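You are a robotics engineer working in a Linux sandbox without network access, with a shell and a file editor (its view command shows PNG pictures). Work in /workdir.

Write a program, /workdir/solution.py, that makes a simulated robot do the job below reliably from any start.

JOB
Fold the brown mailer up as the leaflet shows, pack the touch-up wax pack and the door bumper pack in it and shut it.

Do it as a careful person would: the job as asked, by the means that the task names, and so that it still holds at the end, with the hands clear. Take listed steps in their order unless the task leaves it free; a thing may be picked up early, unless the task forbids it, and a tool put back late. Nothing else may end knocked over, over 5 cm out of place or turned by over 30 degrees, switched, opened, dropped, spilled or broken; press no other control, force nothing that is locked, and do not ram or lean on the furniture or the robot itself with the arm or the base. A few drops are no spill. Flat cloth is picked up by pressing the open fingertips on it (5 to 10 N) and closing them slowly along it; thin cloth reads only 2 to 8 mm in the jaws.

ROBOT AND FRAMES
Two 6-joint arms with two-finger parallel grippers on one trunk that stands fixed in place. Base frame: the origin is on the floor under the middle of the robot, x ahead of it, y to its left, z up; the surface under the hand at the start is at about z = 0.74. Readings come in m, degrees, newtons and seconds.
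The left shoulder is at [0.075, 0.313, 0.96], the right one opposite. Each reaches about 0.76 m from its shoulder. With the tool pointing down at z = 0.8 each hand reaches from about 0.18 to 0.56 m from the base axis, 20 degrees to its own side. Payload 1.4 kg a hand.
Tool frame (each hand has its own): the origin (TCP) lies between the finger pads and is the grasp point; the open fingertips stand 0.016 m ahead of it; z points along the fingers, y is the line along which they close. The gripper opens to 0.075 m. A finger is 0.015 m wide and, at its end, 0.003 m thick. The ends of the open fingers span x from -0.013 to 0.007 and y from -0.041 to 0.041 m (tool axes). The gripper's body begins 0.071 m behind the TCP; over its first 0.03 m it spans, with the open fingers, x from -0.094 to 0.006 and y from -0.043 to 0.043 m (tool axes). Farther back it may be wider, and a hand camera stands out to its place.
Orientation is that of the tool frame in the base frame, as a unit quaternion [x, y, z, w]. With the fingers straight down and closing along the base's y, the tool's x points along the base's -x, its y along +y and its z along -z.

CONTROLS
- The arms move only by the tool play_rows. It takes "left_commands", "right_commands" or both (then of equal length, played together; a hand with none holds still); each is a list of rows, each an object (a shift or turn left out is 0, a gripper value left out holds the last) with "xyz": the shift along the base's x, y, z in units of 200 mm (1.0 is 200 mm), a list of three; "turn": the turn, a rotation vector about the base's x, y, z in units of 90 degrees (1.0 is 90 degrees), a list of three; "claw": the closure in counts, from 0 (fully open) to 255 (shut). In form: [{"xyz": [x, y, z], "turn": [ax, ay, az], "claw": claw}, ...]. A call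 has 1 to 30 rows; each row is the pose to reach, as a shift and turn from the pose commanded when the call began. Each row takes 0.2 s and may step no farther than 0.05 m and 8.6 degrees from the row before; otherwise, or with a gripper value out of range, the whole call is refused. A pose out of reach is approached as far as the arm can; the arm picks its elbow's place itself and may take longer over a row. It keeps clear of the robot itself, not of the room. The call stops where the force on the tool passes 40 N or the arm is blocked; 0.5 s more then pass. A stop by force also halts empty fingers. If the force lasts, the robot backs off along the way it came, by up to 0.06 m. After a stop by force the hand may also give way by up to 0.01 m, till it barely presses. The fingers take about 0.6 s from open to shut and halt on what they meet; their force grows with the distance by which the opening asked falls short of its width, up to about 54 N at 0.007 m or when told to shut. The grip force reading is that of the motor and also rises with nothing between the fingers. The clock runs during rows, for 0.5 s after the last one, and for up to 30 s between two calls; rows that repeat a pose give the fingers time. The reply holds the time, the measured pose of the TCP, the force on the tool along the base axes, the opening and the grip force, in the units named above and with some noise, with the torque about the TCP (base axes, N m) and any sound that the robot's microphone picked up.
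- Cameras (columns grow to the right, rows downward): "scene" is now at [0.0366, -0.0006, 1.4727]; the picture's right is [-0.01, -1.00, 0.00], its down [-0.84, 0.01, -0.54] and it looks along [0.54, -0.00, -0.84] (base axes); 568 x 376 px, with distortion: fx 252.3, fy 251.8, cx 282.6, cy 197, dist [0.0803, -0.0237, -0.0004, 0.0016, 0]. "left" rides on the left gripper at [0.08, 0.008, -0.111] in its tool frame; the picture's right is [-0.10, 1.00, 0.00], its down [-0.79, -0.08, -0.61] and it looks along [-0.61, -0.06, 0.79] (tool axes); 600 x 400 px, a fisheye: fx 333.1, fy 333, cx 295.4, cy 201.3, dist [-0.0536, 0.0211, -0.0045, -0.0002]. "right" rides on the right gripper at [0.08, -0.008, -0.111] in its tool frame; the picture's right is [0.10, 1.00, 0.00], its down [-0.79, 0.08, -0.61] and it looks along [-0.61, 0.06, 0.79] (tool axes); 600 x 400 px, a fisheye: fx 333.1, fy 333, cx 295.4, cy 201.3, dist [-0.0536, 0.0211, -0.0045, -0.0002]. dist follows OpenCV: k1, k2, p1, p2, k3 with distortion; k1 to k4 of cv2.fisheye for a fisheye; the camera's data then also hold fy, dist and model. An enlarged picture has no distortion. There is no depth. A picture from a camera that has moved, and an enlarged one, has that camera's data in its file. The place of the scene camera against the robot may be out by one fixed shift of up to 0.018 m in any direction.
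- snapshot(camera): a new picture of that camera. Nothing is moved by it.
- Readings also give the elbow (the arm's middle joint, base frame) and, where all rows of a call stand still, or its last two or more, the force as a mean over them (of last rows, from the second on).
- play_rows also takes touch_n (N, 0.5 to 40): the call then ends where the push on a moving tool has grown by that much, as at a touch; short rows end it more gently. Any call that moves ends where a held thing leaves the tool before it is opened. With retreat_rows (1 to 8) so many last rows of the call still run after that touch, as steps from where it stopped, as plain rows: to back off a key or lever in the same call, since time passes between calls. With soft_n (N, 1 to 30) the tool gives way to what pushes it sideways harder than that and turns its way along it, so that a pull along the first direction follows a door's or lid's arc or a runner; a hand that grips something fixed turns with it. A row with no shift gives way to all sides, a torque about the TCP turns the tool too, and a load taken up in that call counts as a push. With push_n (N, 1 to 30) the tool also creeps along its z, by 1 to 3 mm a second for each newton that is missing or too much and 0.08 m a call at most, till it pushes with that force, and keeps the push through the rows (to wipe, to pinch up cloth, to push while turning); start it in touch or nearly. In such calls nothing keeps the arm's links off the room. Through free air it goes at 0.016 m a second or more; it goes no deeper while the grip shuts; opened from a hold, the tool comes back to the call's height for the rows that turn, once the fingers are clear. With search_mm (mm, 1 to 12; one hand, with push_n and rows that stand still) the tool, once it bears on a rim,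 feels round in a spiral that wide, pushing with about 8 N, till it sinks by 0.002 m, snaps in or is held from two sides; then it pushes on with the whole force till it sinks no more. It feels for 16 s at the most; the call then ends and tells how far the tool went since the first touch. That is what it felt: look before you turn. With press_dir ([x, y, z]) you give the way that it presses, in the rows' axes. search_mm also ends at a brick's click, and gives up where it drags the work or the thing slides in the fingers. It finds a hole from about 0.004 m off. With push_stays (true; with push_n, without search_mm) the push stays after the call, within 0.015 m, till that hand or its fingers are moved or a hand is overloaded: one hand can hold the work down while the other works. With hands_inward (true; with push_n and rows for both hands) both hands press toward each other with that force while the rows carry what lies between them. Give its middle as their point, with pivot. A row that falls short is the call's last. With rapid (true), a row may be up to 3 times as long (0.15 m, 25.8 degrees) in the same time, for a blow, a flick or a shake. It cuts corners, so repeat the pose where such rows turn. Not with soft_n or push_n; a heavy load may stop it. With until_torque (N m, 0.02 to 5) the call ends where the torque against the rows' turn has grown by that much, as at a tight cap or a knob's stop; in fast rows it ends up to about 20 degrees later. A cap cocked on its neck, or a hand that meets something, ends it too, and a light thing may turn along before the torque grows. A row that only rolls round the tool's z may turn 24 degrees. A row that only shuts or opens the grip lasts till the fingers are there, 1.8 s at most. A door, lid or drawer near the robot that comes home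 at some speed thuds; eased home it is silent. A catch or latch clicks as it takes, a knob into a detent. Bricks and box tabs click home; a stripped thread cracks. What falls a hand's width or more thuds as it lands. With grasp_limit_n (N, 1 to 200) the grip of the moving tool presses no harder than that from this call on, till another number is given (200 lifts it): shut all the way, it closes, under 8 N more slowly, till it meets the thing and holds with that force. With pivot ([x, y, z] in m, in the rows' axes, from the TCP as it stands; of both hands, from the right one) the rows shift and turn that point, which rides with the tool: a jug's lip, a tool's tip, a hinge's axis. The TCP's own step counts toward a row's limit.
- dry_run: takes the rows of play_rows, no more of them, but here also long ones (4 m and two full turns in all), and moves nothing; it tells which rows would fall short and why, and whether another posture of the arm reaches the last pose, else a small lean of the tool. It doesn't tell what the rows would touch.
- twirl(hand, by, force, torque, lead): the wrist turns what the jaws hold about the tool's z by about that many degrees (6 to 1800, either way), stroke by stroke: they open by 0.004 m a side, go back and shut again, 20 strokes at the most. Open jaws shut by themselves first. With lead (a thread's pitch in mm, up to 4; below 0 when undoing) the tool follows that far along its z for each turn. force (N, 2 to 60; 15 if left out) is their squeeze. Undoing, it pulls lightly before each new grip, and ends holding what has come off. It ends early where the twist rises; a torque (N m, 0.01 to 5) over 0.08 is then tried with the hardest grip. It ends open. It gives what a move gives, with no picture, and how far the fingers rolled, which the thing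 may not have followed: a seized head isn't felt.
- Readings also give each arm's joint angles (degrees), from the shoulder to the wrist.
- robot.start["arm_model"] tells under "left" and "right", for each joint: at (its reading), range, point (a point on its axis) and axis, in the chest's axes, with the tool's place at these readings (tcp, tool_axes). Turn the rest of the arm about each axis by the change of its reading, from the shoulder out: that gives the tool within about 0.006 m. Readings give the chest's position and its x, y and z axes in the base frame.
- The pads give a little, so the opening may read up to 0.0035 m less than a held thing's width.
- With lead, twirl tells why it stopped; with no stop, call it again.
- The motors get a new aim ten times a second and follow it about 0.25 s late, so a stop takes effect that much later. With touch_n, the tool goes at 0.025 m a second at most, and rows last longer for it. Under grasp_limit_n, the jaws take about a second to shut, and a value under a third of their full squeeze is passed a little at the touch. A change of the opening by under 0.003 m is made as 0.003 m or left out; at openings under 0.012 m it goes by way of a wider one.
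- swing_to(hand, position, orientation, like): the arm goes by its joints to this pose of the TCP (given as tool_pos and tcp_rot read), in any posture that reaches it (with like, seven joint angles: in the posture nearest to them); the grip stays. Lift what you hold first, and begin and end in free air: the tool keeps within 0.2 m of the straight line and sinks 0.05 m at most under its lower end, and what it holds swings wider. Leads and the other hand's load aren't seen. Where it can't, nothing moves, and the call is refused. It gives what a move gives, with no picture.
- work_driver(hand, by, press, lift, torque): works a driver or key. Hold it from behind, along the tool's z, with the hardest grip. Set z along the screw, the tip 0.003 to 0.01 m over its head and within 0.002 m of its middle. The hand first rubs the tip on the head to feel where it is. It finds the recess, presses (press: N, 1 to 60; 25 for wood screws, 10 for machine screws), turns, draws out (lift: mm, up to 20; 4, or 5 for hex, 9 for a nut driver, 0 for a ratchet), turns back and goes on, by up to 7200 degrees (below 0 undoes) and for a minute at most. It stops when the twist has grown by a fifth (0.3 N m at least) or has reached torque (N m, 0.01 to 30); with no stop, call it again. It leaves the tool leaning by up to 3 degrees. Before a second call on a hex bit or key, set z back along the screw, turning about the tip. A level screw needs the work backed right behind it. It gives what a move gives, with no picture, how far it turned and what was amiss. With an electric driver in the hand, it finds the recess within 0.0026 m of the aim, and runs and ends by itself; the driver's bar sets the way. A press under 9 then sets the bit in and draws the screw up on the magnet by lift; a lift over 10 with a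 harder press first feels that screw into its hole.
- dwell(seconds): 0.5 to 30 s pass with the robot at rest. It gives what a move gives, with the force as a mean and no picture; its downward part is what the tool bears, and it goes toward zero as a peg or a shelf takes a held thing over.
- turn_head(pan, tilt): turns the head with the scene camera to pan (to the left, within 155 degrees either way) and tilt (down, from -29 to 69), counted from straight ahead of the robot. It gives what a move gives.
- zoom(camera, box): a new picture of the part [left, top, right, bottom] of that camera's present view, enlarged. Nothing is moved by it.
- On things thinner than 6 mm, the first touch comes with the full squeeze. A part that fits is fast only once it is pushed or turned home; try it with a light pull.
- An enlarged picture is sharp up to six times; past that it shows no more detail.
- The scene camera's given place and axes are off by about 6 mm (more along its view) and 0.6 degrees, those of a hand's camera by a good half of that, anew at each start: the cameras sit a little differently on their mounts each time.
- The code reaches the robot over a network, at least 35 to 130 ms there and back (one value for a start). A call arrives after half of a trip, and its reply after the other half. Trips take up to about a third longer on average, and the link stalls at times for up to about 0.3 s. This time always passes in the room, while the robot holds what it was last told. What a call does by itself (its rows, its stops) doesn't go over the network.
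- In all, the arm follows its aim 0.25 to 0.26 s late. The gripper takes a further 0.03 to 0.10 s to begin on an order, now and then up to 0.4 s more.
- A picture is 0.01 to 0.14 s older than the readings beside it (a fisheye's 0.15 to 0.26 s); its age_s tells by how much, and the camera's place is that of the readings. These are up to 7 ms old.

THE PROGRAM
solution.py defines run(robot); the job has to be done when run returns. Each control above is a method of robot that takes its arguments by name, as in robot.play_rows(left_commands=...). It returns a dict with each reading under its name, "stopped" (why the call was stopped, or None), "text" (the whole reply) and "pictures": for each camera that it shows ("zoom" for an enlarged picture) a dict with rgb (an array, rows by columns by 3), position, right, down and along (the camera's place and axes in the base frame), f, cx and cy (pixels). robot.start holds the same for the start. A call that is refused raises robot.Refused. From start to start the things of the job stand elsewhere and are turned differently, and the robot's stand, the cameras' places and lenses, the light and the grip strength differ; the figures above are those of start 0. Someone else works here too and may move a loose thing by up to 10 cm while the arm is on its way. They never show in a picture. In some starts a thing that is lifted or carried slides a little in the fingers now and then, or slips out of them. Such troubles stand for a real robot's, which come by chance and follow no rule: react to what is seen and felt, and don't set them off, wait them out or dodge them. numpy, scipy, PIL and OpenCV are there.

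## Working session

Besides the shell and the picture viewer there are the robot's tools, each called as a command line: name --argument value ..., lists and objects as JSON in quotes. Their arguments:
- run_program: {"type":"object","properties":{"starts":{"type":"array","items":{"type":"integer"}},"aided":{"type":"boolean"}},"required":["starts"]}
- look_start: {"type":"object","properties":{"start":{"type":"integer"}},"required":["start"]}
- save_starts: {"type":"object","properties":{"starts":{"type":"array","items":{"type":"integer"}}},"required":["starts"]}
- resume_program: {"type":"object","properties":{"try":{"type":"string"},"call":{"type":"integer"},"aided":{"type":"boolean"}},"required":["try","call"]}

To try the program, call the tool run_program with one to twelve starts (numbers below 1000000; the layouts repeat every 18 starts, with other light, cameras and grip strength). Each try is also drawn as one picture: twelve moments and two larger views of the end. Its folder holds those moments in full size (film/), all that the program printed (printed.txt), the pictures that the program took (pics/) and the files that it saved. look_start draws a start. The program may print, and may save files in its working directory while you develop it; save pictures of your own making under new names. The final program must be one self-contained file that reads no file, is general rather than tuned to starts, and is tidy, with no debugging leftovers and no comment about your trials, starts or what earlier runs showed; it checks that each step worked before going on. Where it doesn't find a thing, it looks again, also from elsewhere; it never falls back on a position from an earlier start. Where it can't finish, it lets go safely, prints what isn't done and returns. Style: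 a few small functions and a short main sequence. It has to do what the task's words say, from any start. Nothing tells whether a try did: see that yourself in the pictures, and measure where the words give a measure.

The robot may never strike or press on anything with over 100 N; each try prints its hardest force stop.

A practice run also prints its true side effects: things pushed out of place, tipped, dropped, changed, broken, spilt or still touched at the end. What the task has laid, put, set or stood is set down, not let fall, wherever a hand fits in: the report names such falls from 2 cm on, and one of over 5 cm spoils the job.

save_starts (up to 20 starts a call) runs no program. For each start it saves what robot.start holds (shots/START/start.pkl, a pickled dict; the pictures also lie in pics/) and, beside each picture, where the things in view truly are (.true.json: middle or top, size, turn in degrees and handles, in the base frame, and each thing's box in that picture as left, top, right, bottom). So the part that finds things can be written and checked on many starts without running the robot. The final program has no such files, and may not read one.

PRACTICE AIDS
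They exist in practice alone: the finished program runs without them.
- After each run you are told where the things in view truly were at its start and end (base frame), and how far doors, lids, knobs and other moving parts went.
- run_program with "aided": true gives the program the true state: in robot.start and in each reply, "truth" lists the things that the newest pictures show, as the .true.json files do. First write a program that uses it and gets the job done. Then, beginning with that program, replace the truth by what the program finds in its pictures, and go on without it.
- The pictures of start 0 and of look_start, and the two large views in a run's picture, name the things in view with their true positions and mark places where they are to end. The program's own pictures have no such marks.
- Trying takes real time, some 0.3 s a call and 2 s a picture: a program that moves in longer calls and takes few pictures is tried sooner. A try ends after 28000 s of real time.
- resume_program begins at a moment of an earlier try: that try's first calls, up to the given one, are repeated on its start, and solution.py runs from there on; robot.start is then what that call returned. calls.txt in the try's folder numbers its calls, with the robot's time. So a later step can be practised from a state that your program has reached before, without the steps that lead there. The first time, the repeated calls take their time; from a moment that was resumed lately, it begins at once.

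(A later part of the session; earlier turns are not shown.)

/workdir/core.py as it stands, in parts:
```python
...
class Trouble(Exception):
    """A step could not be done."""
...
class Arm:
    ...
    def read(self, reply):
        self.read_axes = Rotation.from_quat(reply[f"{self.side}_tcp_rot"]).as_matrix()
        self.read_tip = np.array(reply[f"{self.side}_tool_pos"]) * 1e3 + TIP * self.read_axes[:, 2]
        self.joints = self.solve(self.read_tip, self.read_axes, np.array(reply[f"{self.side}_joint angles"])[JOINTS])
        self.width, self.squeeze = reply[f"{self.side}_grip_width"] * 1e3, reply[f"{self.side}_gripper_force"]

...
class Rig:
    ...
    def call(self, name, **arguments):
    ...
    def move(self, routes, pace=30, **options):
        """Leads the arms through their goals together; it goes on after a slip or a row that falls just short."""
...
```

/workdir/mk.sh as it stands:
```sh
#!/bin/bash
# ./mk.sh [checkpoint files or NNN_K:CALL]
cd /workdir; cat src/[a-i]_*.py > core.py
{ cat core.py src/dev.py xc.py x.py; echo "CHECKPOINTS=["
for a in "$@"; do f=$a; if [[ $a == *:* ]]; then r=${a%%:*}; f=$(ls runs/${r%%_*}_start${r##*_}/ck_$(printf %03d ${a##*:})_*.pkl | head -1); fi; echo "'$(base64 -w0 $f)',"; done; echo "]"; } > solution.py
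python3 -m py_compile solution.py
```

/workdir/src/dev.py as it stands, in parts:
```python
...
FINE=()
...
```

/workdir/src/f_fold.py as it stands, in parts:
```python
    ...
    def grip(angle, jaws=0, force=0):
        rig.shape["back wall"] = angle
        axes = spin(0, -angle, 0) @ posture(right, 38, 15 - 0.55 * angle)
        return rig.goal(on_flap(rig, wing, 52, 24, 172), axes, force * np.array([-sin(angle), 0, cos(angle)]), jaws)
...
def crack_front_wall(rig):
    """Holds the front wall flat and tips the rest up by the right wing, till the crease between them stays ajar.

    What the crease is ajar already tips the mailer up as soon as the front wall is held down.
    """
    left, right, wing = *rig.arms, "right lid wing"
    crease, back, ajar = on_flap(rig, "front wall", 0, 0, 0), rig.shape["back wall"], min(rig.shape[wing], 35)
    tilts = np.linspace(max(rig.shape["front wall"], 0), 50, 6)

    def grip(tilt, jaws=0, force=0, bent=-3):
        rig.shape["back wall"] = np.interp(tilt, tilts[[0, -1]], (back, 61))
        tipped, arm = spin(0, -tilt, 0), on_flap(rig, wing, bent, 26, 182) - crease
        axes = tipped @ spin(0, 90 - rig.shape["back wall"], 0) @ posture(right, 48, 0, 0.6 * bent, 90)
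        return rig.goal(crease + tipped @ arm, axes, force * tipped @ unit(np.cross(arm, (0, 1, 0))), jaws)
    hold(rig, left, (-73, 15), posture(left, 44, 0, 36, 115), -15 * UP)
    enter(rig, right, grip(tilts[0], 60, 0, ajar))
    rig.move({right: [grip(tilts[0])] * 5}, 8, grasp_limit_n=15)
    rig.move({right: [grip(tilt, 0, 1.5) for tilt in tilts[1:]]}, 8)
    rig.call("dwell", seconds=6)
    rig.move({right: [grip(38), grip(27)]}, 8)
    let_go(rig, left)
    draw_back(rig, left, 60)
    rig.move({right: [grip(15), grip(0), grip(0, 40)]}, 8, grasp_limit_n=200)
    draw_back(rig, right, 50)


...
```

resume_program --try "133_start87" --call 148 --aided true

```text
start 87: the program ran to its end; ended at 621 s after 121 calls; force stops 0; side effects: none; picture: runs/137_start87/film.png
truly, at the start (base frame, m): brown mailer middle [0.444, -0.122, 0.741], turned -93.0 degrees; touch-up wax pack middle [0.457, 0.304, 0.749], turned -124.0 degrees; brown mailer inside top [0.448, -0.122, 0.743], turned -93.0 degrees; door bumper pack middle [0.457, -0.43, 0.749], turned 15.0 degrees; brown mailer right front ear middle [0.351, -0.232, 0.741], turned to -0.0 degrees (shut 90.0, open 0.0); brown mailer front wall middle [0.357, -0.117, 0.741], turned to 0.0 degrees (shut 90.0, open 0.0); black bar pull middle [0.531, 0.7, 0.825], turned -95.0 degrees; brown mailer right outer wall middle [0.437, -0.246, 0.741], turned to -0.0 degrees (shut 90.0, open 0.0); brown mailer right wall top middle [0.435, -0.281, 0.741], turned to 0.0 degrees (shut 90.0, open 0.0); brown mailer left front ear middle [0.364, -0.002, 0.741], turned to -0.0 degrees (shut 90.0, open 0.0); brown mailer right inner wall middle [0.433, -0.315, 0.741], turned to 0.0 degrees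 (shut 90.0, open 0.0); cabinet hinge carton middle [0.37, 0.78, 0.832], turned 180.0 degrees; brown mailer left outer wall middle [0.451, 0.003, 0.741], turned to -0.0 degrees (shut 90.0, open 0.0); brown mailer right back ear middle [0.524, -0.241, 0.741], turned to 0.0 degrees (shut 90.0, open 0.0); brown mailer back wall middle [0.532, -0.127, 0.741], turned to -0.0 degrees (shut 90.0, open 0.0); brown mailer left wall top middle [0.453, 0.038, 0.741], turned to 0.0 degrees (shut 90.0, open 0.0)
truly, at the end (base frame, m): brown mailer middle [0.393, -0.004, 0.741], turned -96.0 degrees; touch-up wax pack middle [0.372, 0.375, 0.749], turned -180.0 degrees; brown mailer inside top [0.397, -0.005, 0.743], turned -96.0 degrees; door bumper pack middle [0.457, -0.43, 0.749], turned 15.0 degrees; brown mailer right inner wall middle [0.373, -0.197, 0.743], turned to 0.0 degrees (shut 90.0, open 0.0); brown mailer right wall top middle [0.377, -0.163, 0.742], turned to -0.0 degrees (shut 90.0, open 0.0); brown mailer left inner wall middle [0.414, 0.189, 0.743], turned to 0.1 degrees (shut 90.0, open 0.0); brown mailer left front ear middle [0.32, 0.119, 0.75], turned to 1.0 degrees (shut 90.0, open 0.0); brown mailer right front ear middle [0.297, -0.11, 0.75], turned to 0.6 degrees (shut 90.0, open 0.0); brown mailer left wall top middle [0.41, 0.155, 0.742], turned to -0.1 degrees (shut 90.0, open 0.0); brown mailer right lid wing middle [0.478, -0.119, 0.853], turned to 7.2 degrees (shut 90.0, open 0.0); brown mailer right outer wall middle [0.38, -0.129, 0.742], turned to 0.7 degrees (shut 90.0, open 0.0); brown mailer right back ear middle [0.448, -0.126, 0.77], turned to 0.1 degrees (shut 90.0, open 0.0); cabinet hinge carton middle [0.37, 0.78, 0.832], turned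 180.0 degrees; brown mailer left outer wall middle [0.406, 0.12, 0.742], turned to 0.7 degrees (shut 90.0, open 0.0); black bar pull middle [0.531, 0.7, 0.825], turned -95.0 degrees
truly, parts that move: brown mailer right front ear turns from 90 (shut) to 0 (open) degrees: -0 at the start, -0 to 0.7 on the way, 0.6 at the end; brown mailer front wall turns from 90 (shut) to 0 (open) degrees: 0 at the start, 0 to 38.8 on the way, 15.9 at the end; brown mailer right outer wall turns from 90 (shut) to 0 (open) degrees: -0 at the start, -0 to 2.4 on the way, 0.7 at the end; brown mailer right wall top turns from 90 (shut) to 0 (open) degrees: 0 at the start, -0.1 to 0.4 on the way, -0 at the end; brown mailer left front ear turns from 90 (shut) to 0 (open) degrees: -0 at the start, -0 to 1.3 on the way, 1 at the end; brown mailer right inner wall turns from 90 (shut) to 0 (open) degrees: 0 at the start, 0 to 0.2 on the way, 0 at the end; brown mailer left outer wall turns from 90 (shut) to 0 (open) degrees: -0 at the start, -0 to 2.4 on the way, 0.7 at the end; brown mailer right back ear turns from 90 (shut) to 0 (open) degrees: 0 at the start, -1.1 to 0.1 on the way, 0.1 at the end
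```

```bash
cd /workdir && cp old/v133/core.py solution.py; grep -v "slide:\|let_go:\|hold:" runs/137*/log.txt | cut -c1-200
```

```text
time gap 0.5 True
150 SV 408 -7 -5 d(-0 -1 +0.2) F=1. B=69. lfe=0. lbe=8 rbe=0. L=-1. rw=12. ag 0.22
== 150_slide
155 SV 411 -2 -9 d(-0 -0 -0.1) F=1. B=69. lfe=0. lbe=4 rbe=2/-1 L=-1. rw=13. ag 0.22
== 155_old_crack
159 enter:959 r tip 106.5 -164.8 172.8 err -2.3 1.8 -0.3 rot -0.2 0.5 0.2 F -12 -2 -2 w 59.7 g0
160 enter:960 r tip 96.9 -106.5 122.8 err -0.2 1.2 2.5 rot 0.1 -0.0 0.3 F 1 -0 2 w 59.7 g0
161 old_crack:1734 r tip 103.3 -109.3 118.7 err -0.3 -1.0 1.1 rot -0.3 0.0 0.4 F -12 -1 -0 w 31.2 g0
162 old_crack:1735 r tip -2.7 -111.9 208.2 err 2.8 -3.6 -3.4 rot -1.4 -0.3 -0.5 F 7 -1 -1 w 2.7 g18
164 old_crack:1737 r tip 60.0 -110.3 176.3 err 5.4 -2.0 -1.5 rot -1.0 -1.1 -0.1 F -7 -1 -2 w 2.5 g16
166 draw_back:954 l tip -132.5 94.2 116.4 err -2.0 0.7 0.9 rot 0.2 -0.1 -0.1 F 2 -3 -1 w 0.0 g38
167 old_crack:1740 r tip 104.5 -106.8 120.1 err 0.9 1.5 2.5 rot 0.9 0.6 -0.1 F -6 -1 -0 w 39.6 g0
168 play_rows None ['right hand out of reach, approached as far as the arm can: row 4 (row 4: joint 4 at its end (1 is at the shoulder); short by 0.008 m and 0.0 degrees)']
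168 draw_back:954 r tip 113.8 -139.0 144.7 err -2.8 6.4 -3.8 rot 0.2 0.2 -0.1 F -2 0 0 w 39.6 g0
171 SV 398 -9 1 d(+0 -1 +0.8) F=14. B=70. lfe=0. lbe=4 rbe=2. L=-1. rw=12. ag 0.23
== 171_slide
176 SV 408 -2 -7 d(-0 -1 +0.1) F=15. B=70. lfe=0. lbe=6 rbe=2. rw=12. ag 0.21
== 176_crack_front_wall
180 enter:959 r tip 58.3 -167.6 208.4 err 1.7 -0.9 -0.9 rot -0.5 0.1 -0.2 F -6 -1 -2 w 60.0 g0
181 enter:960 r tip 59.5 -107.0 155.3 err 0.2 0.7 -0.0 rot -0.1 -0.1 0.1 F 3 -1 2 w 60.0 g0
182 crack_front_wall:1032 r tip 66.1 -109.7 154.4 err -0.2 -1.4 -0.2 rot -0.1 0.1 0.1 F -9 -0 -0 w 30.7 g0
183 crack_front_wall TRUE 401 1 -7 tilt 13 z 755.0 F=13.4 B=71.2 lfe=1 lbe=-1 lo=2 ro=2 rw=10
184 crack_front_wall:1033 r tip -28.9 -108.6 203.0 err -2.0 -0.3 -2.9 rot -0.2 0.7 0.4 F 6 1 -1 w 2.7 g12
185 crack_front_wall TRUE 390 2 -7 tilt 39 z 777.0 F=38.6 B=76.4 lfe=1 lo=2 ro=2 L=-3 rw=-2
187 crack_front_wall:1035 r tip 37.8 -109.2 177.9 err 0.2 -1.0 -0.1 rot -0.1 -0.3 0.1 F -0 2 -1 w 2.7 g12
188 crack_front_wall TRUE 400 1 -7 tilt 18 z 759.0 F=17.6 B=77.8 lfe=1 lo=2 ro=2 rw=-2
190 draw_back:954 l tip -132.4 94.4 116.0 err -2.2 -0.2 0.6 rot -0.2 -0.4 0.1 F 2 -2 -1 w 0.0 g39
191 crack_front_wall:1038 r tip 100.2 -107.7 122.1 err -0.7 0.5 3.4 rot 0.9 0.8 -0.3 F -7 -1 -1 w 39.8 g0
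192 crack_front_wall TRUE 394 -5 -3  F=17.5 B=69.9 lfe=1 rw=8
193 draw_back:954 r tip 110.3 -147.1 148.7 err -3.0 -1.7 -1.1 rot 0.1 -0.1 -0.2 F -7 1 -2 w 39.8 g0
195 SV 399 -7 -3 d(-1 -1 +0.2) F=16. B=70. lfe=0. lbe=6 rbe=2. rw=12/8 ag 0.21
== 195_slide
200 SV 408 -2 -8 d(-0 -1 +0.2) F=16. B=70. lfe=0. lbe=4 rbe=2. rw=12/8 ag 0.22
== 200_crack_front_wall
204 enter:959 r tip 50.8 -166.5 211.3 err -0.5 0.3 -1.0 rot -0.0 0.3 -0.1 F -4 0 0 w 59.7 g0
205 enter:960 r tip 53.9 -107.2 158.8 err -1.2 0.6 0.4 rot 0.3 -0.1 0.2 F -1 -1 2 w 59.7 g0
206 crack_front_wall:1032 r tip 60.5 -109.0 158.9 err -1.3 -0.7 0.9 rot -0.2 -0.0 0.2 F -3 0 0 w 31.3 g0
207 crack_front_wall TRUE 401 1 -8 tilt 14 z 755.0 F=14.1 B=71.5 lfe=1 lo=2 ro=2 rw=8
208 crack_front_wall:1033 r tip -29.5 -108.8 203.5 err -2.6 -0.5 -2.4 rot 0.1 0.4 0.6 F 7 2 -0 w 2.4 g18
209 crack_front_wall TRUE 393 2 -8 tilt 35 z 774.0 F=34.7 B=80.9 lfe=1 lo=2 ro=2 L=-2
211 crack_front_wall:1035 r tip 37.8 -109.0 176.4 err 1.0 -0.7 -1.6 rot -0.4 -0.3 -0.4 F -5 -1 -1 w 2.2 g16
212 crack_front_wall TRUE 402 1 -8 tilt 13 z 754.0 F=12.6 B=83.3 lfe=1 lo=2 ro=2
214 draw_back:954 l tip -136.1 96.6 114.2 err -2.6 0.8 -0.7 rot 0.1 -0.2 0.0 F 2 -2 -1 w 0.0 g39
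215 crack_front_wall:1038 r tip 98.7 -108.4 121.2 err -2.0 -0.1 2.4 rot 1.3 0.9 -0.4 F -5 0 0 w 40.4 g0
216 crack_front_wall TRUE 393 -3 -4  F=15.2 B=68.7 lfe=1 rw=8
217 draw_back:954 r tip 111.2 -145.2 150.8 err -1.9 0.2 0.9 rot 0.2 0.1 -0.0 F -12 -1 -1 w 40.4 g0
219 SV 398 -5 -5 d(-1 -1 -0.1) F=14. B=69. lfe=0. lbe=8 rbe=2. rw=12/8 ag 0.21
== 219_slide
224 SV 406 -2 -8 d(-0 -0 +0.5) F=14. B=69. lfe=0. lbe=8 rbe=2. rw=12/8 ag 0.21
== 224_crack_front_wall
228 enter:959 r tip 60.7 -167.8 205.4 err -3.1 -1.0 -2.0 rot -0.2 0.3 0.1 F -6 -1 -2 w 60.0 g0
229 enter:960 r tip 63.3 -108.2 153.8 err -1.1 -0.4 0.5 rot -0.1 0.2 -0.2 F 3 -0 2 w 60.0 g0
230 crack_front_wall:1032 r tip 70.7 -110.4 152.4 err -0.3 -2.1 -0.1 rot -0.2 0.1 0.0 F -6 -0 -0 w 33.0 g0
231 crack_front_wall TRUE 400 1 -8 tilt 14 z 755.0 F=14.0 B=70.5 lfe=1 lo=2 ro=2 rw=8
232 crack_front_wall:1033 r tip -29.7 -108.3 203.6 err -2.8 -0.0 -2.2 rot -0.1 0.6 0.5 F 6 3 0 w 2.7 g12
233 crack_front_wall TRUE 389 2 -8 tilt 37 z 776.0 F=37.0 B=78.1 lfe=1 lo=2 ro=2 L=-2 rw=-1
235 crack_front_wall:1035 r tip 40.4 -108.7 176.0 err 1.0 -0.4 -2.1 rot -0.0 -0.3 -0.0 F -4 1 0 w 2.5 g12
236 crack_front_wall TRUE 399 1 -8 tilt 14 z 756.0 F=14.4 B=80.5 lfe=1 lo=2 ro=2 rw=-1
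238 draw_back:954 l tip -131.1 93.4 115.7 err 0.0 -0.8 0.9 rot 0.0 -0.6 -0.2 F 2 -3 -3 w 0.0 g38
239 crack_front_wall:1038 r tip 102.1 -109.7 117.4 err -1.1 -1.4 -0.4 rot 0.7 1.2 -0.3 F -7 -1 -2 w 39.8 g0
240 crack_front_wall TRUE 393 -3 -5  F=15.2 B=67.9 lfe=1 rw=8
241 draw_back:954 r tip 113.9 -145.0 144.2 err -2.3 0.4 -4.4 rot 0.1 0.0 -0.2 F 11 0 1 w 39.8 g0
243 SV 398 -5 -6 d(-1 -1 -0.1) F=14. B=68. lfe=0. lbe=8 rbe=4/-0 rw=12/8 ag 0.21
== 243_slide
248 SV 407 -2 -9 d(-1 -0 +0.5) F=14. B=68. lfe=0. rbe=2. rw=12/8 ag 0.22
== 248_crack_front_wall
252 enter:959 r tip 66.1 -167.2 204.8 err -0.5 -0.4 -2.5 rot -0.3 0.3 0.2 F -8 0 -3 w 60.0 g0
253 enter:960 r tip 67.0 -106.9 153.7 err 0.6 0.9 0.4 rot 0.1 0.4 0.2 F -1 -1 1 w 60.0 g0
254 crack_front_wall:1032 r tip 74.6 -107.7 153.5 err 1.7 0.5 1.2 rot -0.0 -0.2 0.1 F -5 -0 0 w 30.0 g0
255 crack_front_wall TRUE 400 1 -9 tilt 13 z 754.0 F=13.2 B=69.8 lfe=1 lo=2 ro=2 rw=7
256 crack_front_wall:1033 r tip -29.1 -108.1 202.8 err -2.5 0.2 -3.2 rot -0.5 0.4 0.5 F 5 1 -0 w 2.7 g13
257 crack_front_wall TRUE 389 2 -9 tilt 38 z 777.0 F=37.8 B=77.7 lfe=1 lo=2 ro=2 L=-3 rw=-2
259 crack_front_wall:1035 r tip 41.7 -108.5 176.5 err 0.9 -0.2 -1.7 rot -0.2 -0.3 0.1 F -5 1 -0 w 2.7 g12
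260 crack_front_wall TRUE 400 1 -9 tilt 16 z 757.0 F=15.9 B=78.3 lfe=1 lo=2 ro=2 rw=-2
262 draw_back:954 l tip -134.2 96.1 114.7 err -2.7 0.8 -0.7 rot -0.2 -0.4 0.2 F 3 -2 -3 w 0.0 g38
263 crack_front_wall:1038 r tip 106.1 -106.8 120.8 err 0.9 1.4 3.8 rot 0.8 0.3 -0.4 F -3 -0 -0 w 39.8 g0
264 crack_front_wall TRUE 393 -4 -6  F=15.9 B=69.0 lfe=1 rw=7
265 draw_back:954 r tip 116.9 -143.6 145.7 err -1.7 1.9 -1.9 rot -0.1 0.1 -0.1 F -12 -0 -2 w 39.8 g0
267 SV 398 -7 -6 d(-0 -1 +0.3) F=14. B=69. lfe=0. rbe=2. L=-1. rw=12/7 ag 0.21
GAVE UP folding the front wall did not work
```

```bash
cd /workdir && python3 - <<'EOF'
p='src/f_fold.py'; s=open(p).read()
s=s.replace('''    rig.move({right: [grip(tilts[0])] * 5}, 8, grasp_limit_n=15)
''','''    rig.move({right: [grip(tilts[0])] * 5}, 8, grasp_limit_n=15)
    rig.call("dwell", seconds=3)
    if not 1 < right.width < 6:
        raise Trouble("the wing is not between the fingers")
''')
open(p,'w').write(s)
EOF
grep -n "grasp_limit" src/*.py | cut -c1-170; ./mk.sh 134_87:148
```

```text
src/f_fold.py:20:    rig.move({right: [*arc, grip(0, 12), *[grip(0)] * 4]}, 6, grasp_limit_n=15)
src/f_fold.py:25:    rig.move({right: [grip(80), grip(65), grip(58), grip(58, 30)]}, 8, grasp_limit_n=200)
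src/f_fold.py:64:    rig.move({right: [grip(tilts[0])] * 5}, 8, grasp_limit_n=15)
src/f_fold.py:73:    rig.move({right: [grip(15), grip(0), grip(0, 40)]}, 8, grasp_limit_n=200)
src/f_fold.py:194:        rig.move({arm: [goal._replace(force=goal.force * UP) for goal in rolling]}, 4, grasp_limit_n=200)
src/g_pack.py:112:    rig.move({arm: [arm.goal._replace(jaws=0)] * 6}, grasp_limit_n=12)
src/g_pack.py:123:    rig.move({arm: [arm.goal._replace(force=0 * UP, jaws=pack.width + 8)] * 4}, grasp_limit_n=200)
src/h_shut.py:11:    rig.move({rig.right: [grip()] * 6}, grasp_limit_n=30)
src/h_shut.py:28:    rig.move({arm: [tuck_grip(rig, arm, angle)] * 6}, grasp_limit_n=30)
```

resume_program --try "133_start87" --call 148 --aided true

```text
start 87: the program ran to its end; ended at 452 s after 52 calls; force stops 0; side effects: none; picture: runs/138_start87/film.png
truly, at the start (base frame, m): brown mailer middle [0.444, -0.122, 0.741], turned -93.0 degrees; touch-up wax pack middle [0.457, 0.304, 0.749], turned -124.0 degrees; brown mailer inside top [0.448, -0.122, 0.743], turned -93.0 degrees; door bumper pack middle [0.457, -0.43, 0.749], turned 15.0 degrees; brown mailer right front ear middle [0.351, -0.232, 0.741], turned to -0.0 degrees (shut 90.0, open 0.0); brown mailer front wall middle [0.357, -0.117, 0.741], turned to 0.0 degrees (shut 90.0, open 0.0); black bar pull middle [0.531, 0.7, 0.825], turned -95.0 degrees; brown mailer right outer wall middle [0.437, -0.246, 0.741], turned to -0.0 degrees (shut 90.0, open 0.0); brown mailer right wall top middle [0.435, -0.281, 0.741], turned to 0.0 degrees (shut 90.0, open 0.0); brown mailer left front ear middle [0.364, -0.002, 0.741], turned to -0.0 degrees (shut 90.0, open 0.0); brown mailer right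 inner wall middle [0.433, -0.315, 0.741], turned to 0.0 degrees (shut 90.0, open 0.0); cabinet hinge carton middle [0.37, 0.78, 0.832], turned 180.0 degrees; brown mailer left outer wall middle [0.451, 0.003, 0.741], turned to -0.0 degrees (shut 90.0, open 0.0); brown mailer right back ear middle [0.524, -0.241, 0.741], turned to 0.0 degrees (shut 90.0, open 0.0); brown mailer back wall middle [0.532, -0.127, 0.741], turned to -0.0 degrees (shut 90.0, open 0.0); brown mailer left wall top middle [0.453, 0.038, 0.741], turned to 0.0 degrees (shut 90.0, open 0.0)
truly, at the end (base frame, m): brown mailer middle [0.409, 0.002, 0.742], turned -93.0 degrees; touch-up wax pack middle [0.372, 0.375, 0.749], turned -180.0 degrees; brown mailer inside top [0.413, 0.001, 0.743], turned -93.0 degrees; door bumper pack middle [0.457, -0.43, 0.749], turned 15.0 degrees; brown mailer right inner wall middle [0.398, -0.192, 0.742], turned to 0.0 degrees (shut 90.0, open 0.0); brown mailer left inner wall middle [0.42, 0.196, 0.742], turned to 0.1 degrees (shut 90.0, open 0.0); brown mailer right wall top middle [0.4, -0.158, 0.742], turned to -0.0 degrees (shut 90.0, open 0.0); brown mailer left front ear middle [0.331, 0.121, 0.753], turned to 1.1 degrees (shut 90.0, open 0.0); brown mailer left wall top middle [0.418, 0.161, 0.742], turned to -0.1 degrees (shut 90.0, open 0.0); brown mailer right front ear middle [0.318, -0.108, 0.753], turned to 0.7 degrees (shut 90.0, open 0.0); brown mailer right outer wall middle [0.402, -0.123, 0.742], turned to 0.0 degrees (shut 90.0, open 0.0); brown mailer right lid wing middle [0.493, -0.108, 0.855], turned to 7.1 degrees (shut 90.0, open 0.0); cabinet hinge carton middle [0.37, 0.78, 0.832], turned 180.0 degrees; brown mailer left outer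 wall middle [0.416, 0.126, 0.742], turned to 0.0 degrees (shut 90.0, open 0.0); black bar pull middle [0.531, 0.7, 0.825], turned -95.0 degrees; brown mailer right back ear middle [0.468, -0.117, 0.77], turned to -0.4 degrees (shut 90.0, open 0.0)
truly, parts that move: brown mailer right front ear turns from 90 (shut) to 0 (open) degrees: -0 at the start, -0 to 0.7 on the way, 0.7 at the end; brown mailer front wall turns from 90 (shut) to 0 (open) degrees: 0 at the start, 0 to 42.5 on the way, 20.8 at the end; brown mailer right outer wall turns from 90 (shut) to 0 (open) degrees: -0 at the start, -0 to 2.3 on the way, 0 at the end; brown mailer right wall top turns from 90 (shut) to 0 (open) degrees: 0 at the start, -0.1 to 0.4 on the way, -0 at the end; brown mailer left front ear turns from 90 (shut) to 0 (open) degrees: -0 at the start, -0 to 1.3 on the way, 1.1 at the end; brown mailer right inner wall turns from 90 (shut) to 0 (open) degrees: 0 at the start, 0 to 0.2 on the way, 0 at the end; brown mailer left outer wall turns from 90 (shut) to 0 (open) degrees: -0 at the start, -0 to 2.3 on the way, 0 at the end; brown mailer right back ear turns from 90 (shut) to 0 (open) degrees: 0 at the start, -1.1 to 0 on the way, -0.4 at the end
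```

```bash
cd /workdir && cp old/v133/core.py solution.py; grep -v "slide:\|let_go:\|hold:" runs/138*/log.txt | cut -c1-200 | tail -n +14
```

```text
170 SV 400 -8 1 d(-1 -1 +0.4) F=13. B=71. lfe=0. rbe=2. rw=12. ag 0.21
== 170_slide
175 SV 407 -1 -8 d(-0 -1 +0.7) F=14. B=71. lfe=0. lbe=4 rbe=2. rw=13. ag 0.22
== 175_crack_front_wall
179 enter:959 r tip 58.5 -167.1 207.2 err 1.5 -0.5 -0.6 rot -0.1 0.3 0.2 F -2 -2 0 w 60.0 g0
180 enter:960 r tip 60.0 -105.9 154.8 err 0.2 1.7 1.0 rot 0.3 0.4 0.3 F 3 -1 2 w 60.0 g0
181 crack_front_wall:1032 r tip 67.5 -109.0 154.8 err 0.6 -0.8 1.7 rot -0.4 -0.0 0.3 F 3 -0 1 w 30.0 g0
182 crack_front_wall TRUE 401 1 -7 tilt 13 z 754.0 F=12.6 B=71.5 lfe=1 lbe=-1 lo=2 ro=2 rw=10
184 crack_front_wall:1036 r tip -29.2 -109.4 202.0 err -2.3 -1.2 -3.9 rot -0.7 0.9 0.5 F 5 2 0 w 2.7 g12
185 crack_front_wall TRUE 387 3 -8 tilt 43 z 780.0 F=42.5 B=71.8 lfe=1 lo=2 ro=2 L=-3 rw=-2
187 crack_front_wall:1038 r tip 36.7 -109.7 176.7 err -0.1 -1.5 -1.2 rot -0.6 0.2 0.0 F -7 -1 -1 w 2.7 g12
188 crack_front_wall TRUE 398 1 -8 tilt 21 z 762.0 F=21.1 B=73.9 lfe=1 lo=2 ro=2 rw=-2
190 draw_back:954 l tip -132.3 95.4 116.0 err -1.9 0.3 0.6 rot -0.3 -0.5 0.2 F 2 -2 -0 w 0.0 g39
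191 crack_front_wall:1041 r tip 100.4 -108.4 123.3 err 1.0 -0.1 4.0 rot -0.0 0.0 -0.1 F -11 -1 -0 w 39.8 g0
192 crack_front_wall TRUE 394 -4 -2  F=20.8 B=72.3 lfe=1 rw=7
193 draw_back:954 r tip 109.7 -146.3 151.9 err -1.7 -0.9 1.4 rot 0.2 0.4 -0.1 F -13 -0 -3 w 39.8 g0
195 SV 399 -7 -3 d(-1 -1 -0.2) F=19. B=72. lfe=0. lbe=6 rbe=2. rw=12/7 ag 0.21
== 195_slide
200 SV 414 -1 -3 d(-1 -1 +0.1) F=19. B=72. lfe=0. lbe=6 rbe=2. rw=11/7 ag 0.22
STOPPED
```

```bash
cd /workdir && sed -i 's/\[grip(tilts\[0\])\] \* 5}, 8, grasp_limit_n=15/[grip(tilts[0])] * 5}, 8, grasp_limit_n=25/' src/f_fold.py && ./mk.sh 134_87:148
```

```text
(no output)
```

resume_program --try "133_start87" --call 148 --aided true

```text
start 87: the program ran to its end; ended at 452 s after 53 calls; force stops 0; side effects: none; picture: runs/139_start87/film.png
truly, at the start (base frame, m): brown mailer middle [0.444, -0.122, 0.741], turned -93.0 degrees; touch-up wax pack middle [0.457, 0.304, 0.749], turned -124.0 degrees; brown mailer inside top [0.448, -0.122, 0.743], turned -93.0 degrees; door bumper pack middle [0.457, -0.43, 0.749], turned 15.0 degrees; brown mailer right front ear middle [0.351, -0.232, 0.741], turned to -0.0 degrees (shut 90.0, open 0.0); brown mailer front wall middle [0.357, -0.117, 0.741], turned to 0.0 degrees (shut 90.0, open 0.0); black bar pull middle [0.531, 0.7, 0.825], turned -95.0 degrees; brown mailer right outer wall middle [0.437, -0.246, 0.741], turned to -0.0 degrees (shut 90.0, open 0.0); brown mailer right wall top middle [0.435, -0.281, 0.741], turned to 0.0 degrees (shut 90.0, open 0.0); brown mailer left front ear middle [0.364, -0.002, 0.741], turned to -0.0 degrees (shut 90.0, open 0.0); brown mailer right inner wall middle [0.433, -0.315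, 0.741], turned to 0.0 degrees (shut 90.0, open 0.0); cabinet hinge carton middle [0.37, 0.78, 0.832], turned 180.0 degrees; brown mailer left outer wall middle [0.451, 0.003, 0.741], turned to -0.0 degrees (shut 90.0, open 0.0); brown mailer right back ear middle [0.524, -0.241, 0.741], turned to 0.0 degrees (shut 90.0, open 0.0); brown mailer back wall middle [0.532, -0.127, 0.741], turned to -0.0 degrees (shut 90.0, open 0.0); brown mailer left wall top middle [0.453, 0.038, 0.741], turned to 0.0 degrees (shut 90.0, open 0.0)
truly, at the end (base frame, m): brown mailer middle [0.407, 0.001, 0.742], turned -93.0 degrees; touch-up wax pack middle [0.372, 0.375, 0.749], turned -180.0 degrees; brown mailer inside top [0.411, 0.0, 0.743], turned -93.0 degrees; door bumper pack middle [0.457, -0.43, 0.749], turned 15.0 degrees; brown mailer right inner wall middle [0.396, -0.193, 0.742], turned to 0.0 degrees (shut 90.0, open 0.0); brown mailer left inner wall middle [0.417, 0.194, 0.742], turned to 0.0 degrees (shut 90.0, open 0.0); brown mailer right wall top middle [0.398, -0.159, 0.742], turned to -0.0 degrees (shut 90.0, open 0.0); brown mailer left front ear middle [0.329, 0.12, 0.753], turned to 1.1 degrees (shut 90.0, open 0.0); brown mailer right front ear middle [0.316, -0.11, 0.753], turned to 0.7 degrees (shut 90.0, open 0.0); brown mailer left wall top middle [0.415, 0.16, 0.742], turned to -0.0 degrees (shut 90.0, open 0.0); brown mailer right outer wall middle [0.4, -0.124, 0.742], turned to 0.0 degrees (shut 90.0, open 0.0); brown mailer right lid wing middle [0.491, -0.109, 0.855], turned to 7.6 degrees (shut 90.0, open 0.0); cabinet hinge carton middle [0.37, 0.78, 0.832], turned 180.0 degrees; brown mailer left outer wall middle [0.413, 0.125, 0.742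], turned to 0.0 degrees (shut 90.0, open 0.0); black bar pull middle [0.531, 0.7, 0.825], turned -95.0 degrees; brown mailer right back ear middle [0.466, -0.118, 0.77], turned to -0.4 degrees (shut 90.0, open 0.0)
truly, parts that move: brown mailer right front ear turns from 90 (shut) to 0 (open) degrees: -0 at the start, -0 to 0.7 on the way, 0.7 at the end; brown mailer front wall turns from 90 (shut) to 0 (open) degrees: 0 at the start, 0 to 44.4 on the way, 22.5 at the end; brown mailer right outer wall turns from 90 (shut) to 0 (open) degrees: -0 at the start, -0 to 2.2 on the way, 0 at the end; brown mailer right wall top turns from 90 (shut) to 0 (open) degrees: 0 at the start, -0.1 to 0.4 on the way, -0 at the end; brown mailer left front ear turns from 90 (shut) to 0 (open) degrees: -0 at the start, -0 to 1.3 on the way, 1.1 at the end; brown mailer right inner wall turns from 90 (shut) to 0 (open) degrees: 0 at the start, 0 to 0.2 on the way, 0 at the end; brown mailer left outer wall turns from 90 (shut) to 0 (open) degrees: -0 at the start, -0 to 2.3 on the way, 0 at the end; brown mailer right back ear turns from 90 (shut) to 0 (open) degrees: 0 at the start, -1.1 to 0 on the way, -0.4 at the end
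```

```bash
cd /workdir && cp old/v133/core.py solution.py; grep -v "slide:\|let_go:\|hold:" runs/139*/log.txt | cut -c1-200 | tail -n +14
```

```text
168 draw_back:954 r tip 115.4 -141.1 145.5 err -1.2 4.3 -3.0 rot 0.1 -0.1 0.0 F 3 0 -0 w 39.8 g0
171 SV 401 -7 1 d(-0 -1 +0.2) F=13. B=71 lfe=0. lbe=6 rbe=2 rw=12. ag 0.22
== 171_slide
176 SV 408 -2 -7 d(-1 -1 +0.4) F=14. B=71. lfe=0. lbe=4 rbe=2. rw=13. ag 0.21
== 176_crack_front_wall
180 enter:959 r tip 60.3 -168.3 207.2 err 2.2 -1.7 -0.5 rot -0.1 -0.2 -0.0 F -8 0 -2 w 60.0 g0
181 enter:960 r tip 60.4 -106.9 151.1 err -0.3 0.7 -2.5 rot 0.1 0.4 -0.1 F 6 1 1 w 60.0 g0
182 crack_front_wall:1032 r tip 67.5 -109.8 153.4 err -0.3 -1.6 0.5 rot -0.0 0.0 -0.1 F 1 -1 -0 w 15.0 g0
183 crack_front_wall TRUE 402 0 -7 tilt 12 z 753.0 F=11.6 B=70.3 lfe=1 lbe=-1 lo=2 ro=2 rw=11
185 crack_front_wall:1036 r tip -29.2 -110.2 201.2 err -2.3 -2.0 -4.6 rot -0.3 1.0 -0.0 F 7 0 0 w 2.4 g27
186 crack_front_wall TRUE 386 2 -7 tilt 45 z 782.0 F=44.4 B=69.4 lfe=1 lo=2 ro=2 L=-3 rw=-2
188 crack_front_wall:1038 r tip 36.3 -110.8 175.5 err -1.1 -2.5 -2.5 rot -0.6 0.3 -0.3 F -5 -1 -2 w 2.4 g26
189 crack_front_wall TRUE 399 1 -7 tilt 23 z 764.0 F=22.8 B=71.8 lfe=1 lo=2 ro=2 rw=-2
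191 draw_back:954 l tip -132.7 95.0 115.7 err -2.5 -0.2 0.3 rot 0.0 -0.6 -0.1 F 4 -3 -1 w 0.0 g39
192 crack_front_wall:1041 r tip 101.4 -109.9 121.8 err 1.1 -1.6 2.9 rot -0.3 -0.4 0.0 F -8 1 -0 w 40.0 g0
193 crack_front_wall TRUE 395 -6 -1  F=22.5 B=71.9 lfe=1 rw=8
194 draw_back:954 r tip 110.2 -147.2 150.6 err -2.3 -1.8 0.5 rot 0.0 -0.2 -0.1 F -7 1 -1 w 40.0 g0
196 SV 400 -8 -2 d(-0 -1 +0.1) F=20. B=72. lfe=0. lbe=6 rbe=2. rw=12/8 ag 0.20
== 196_slide
201 SV 411 -2 -3 d(-1 -1 +0.2) F=20. B=72. lfe=0. lbe=4 rbe=2. rw=11/8 ag 0.21
STOPPED
```

```bash
cd /workdir && cat > x.py <<'EOF'
STOP='fold_ears'; PEEK={'crack_front_wall':('crack_front_wall',)}; FINE=('F','B')
experiment=whole
EOF
./mk.sh
```

```text
(no output)
```

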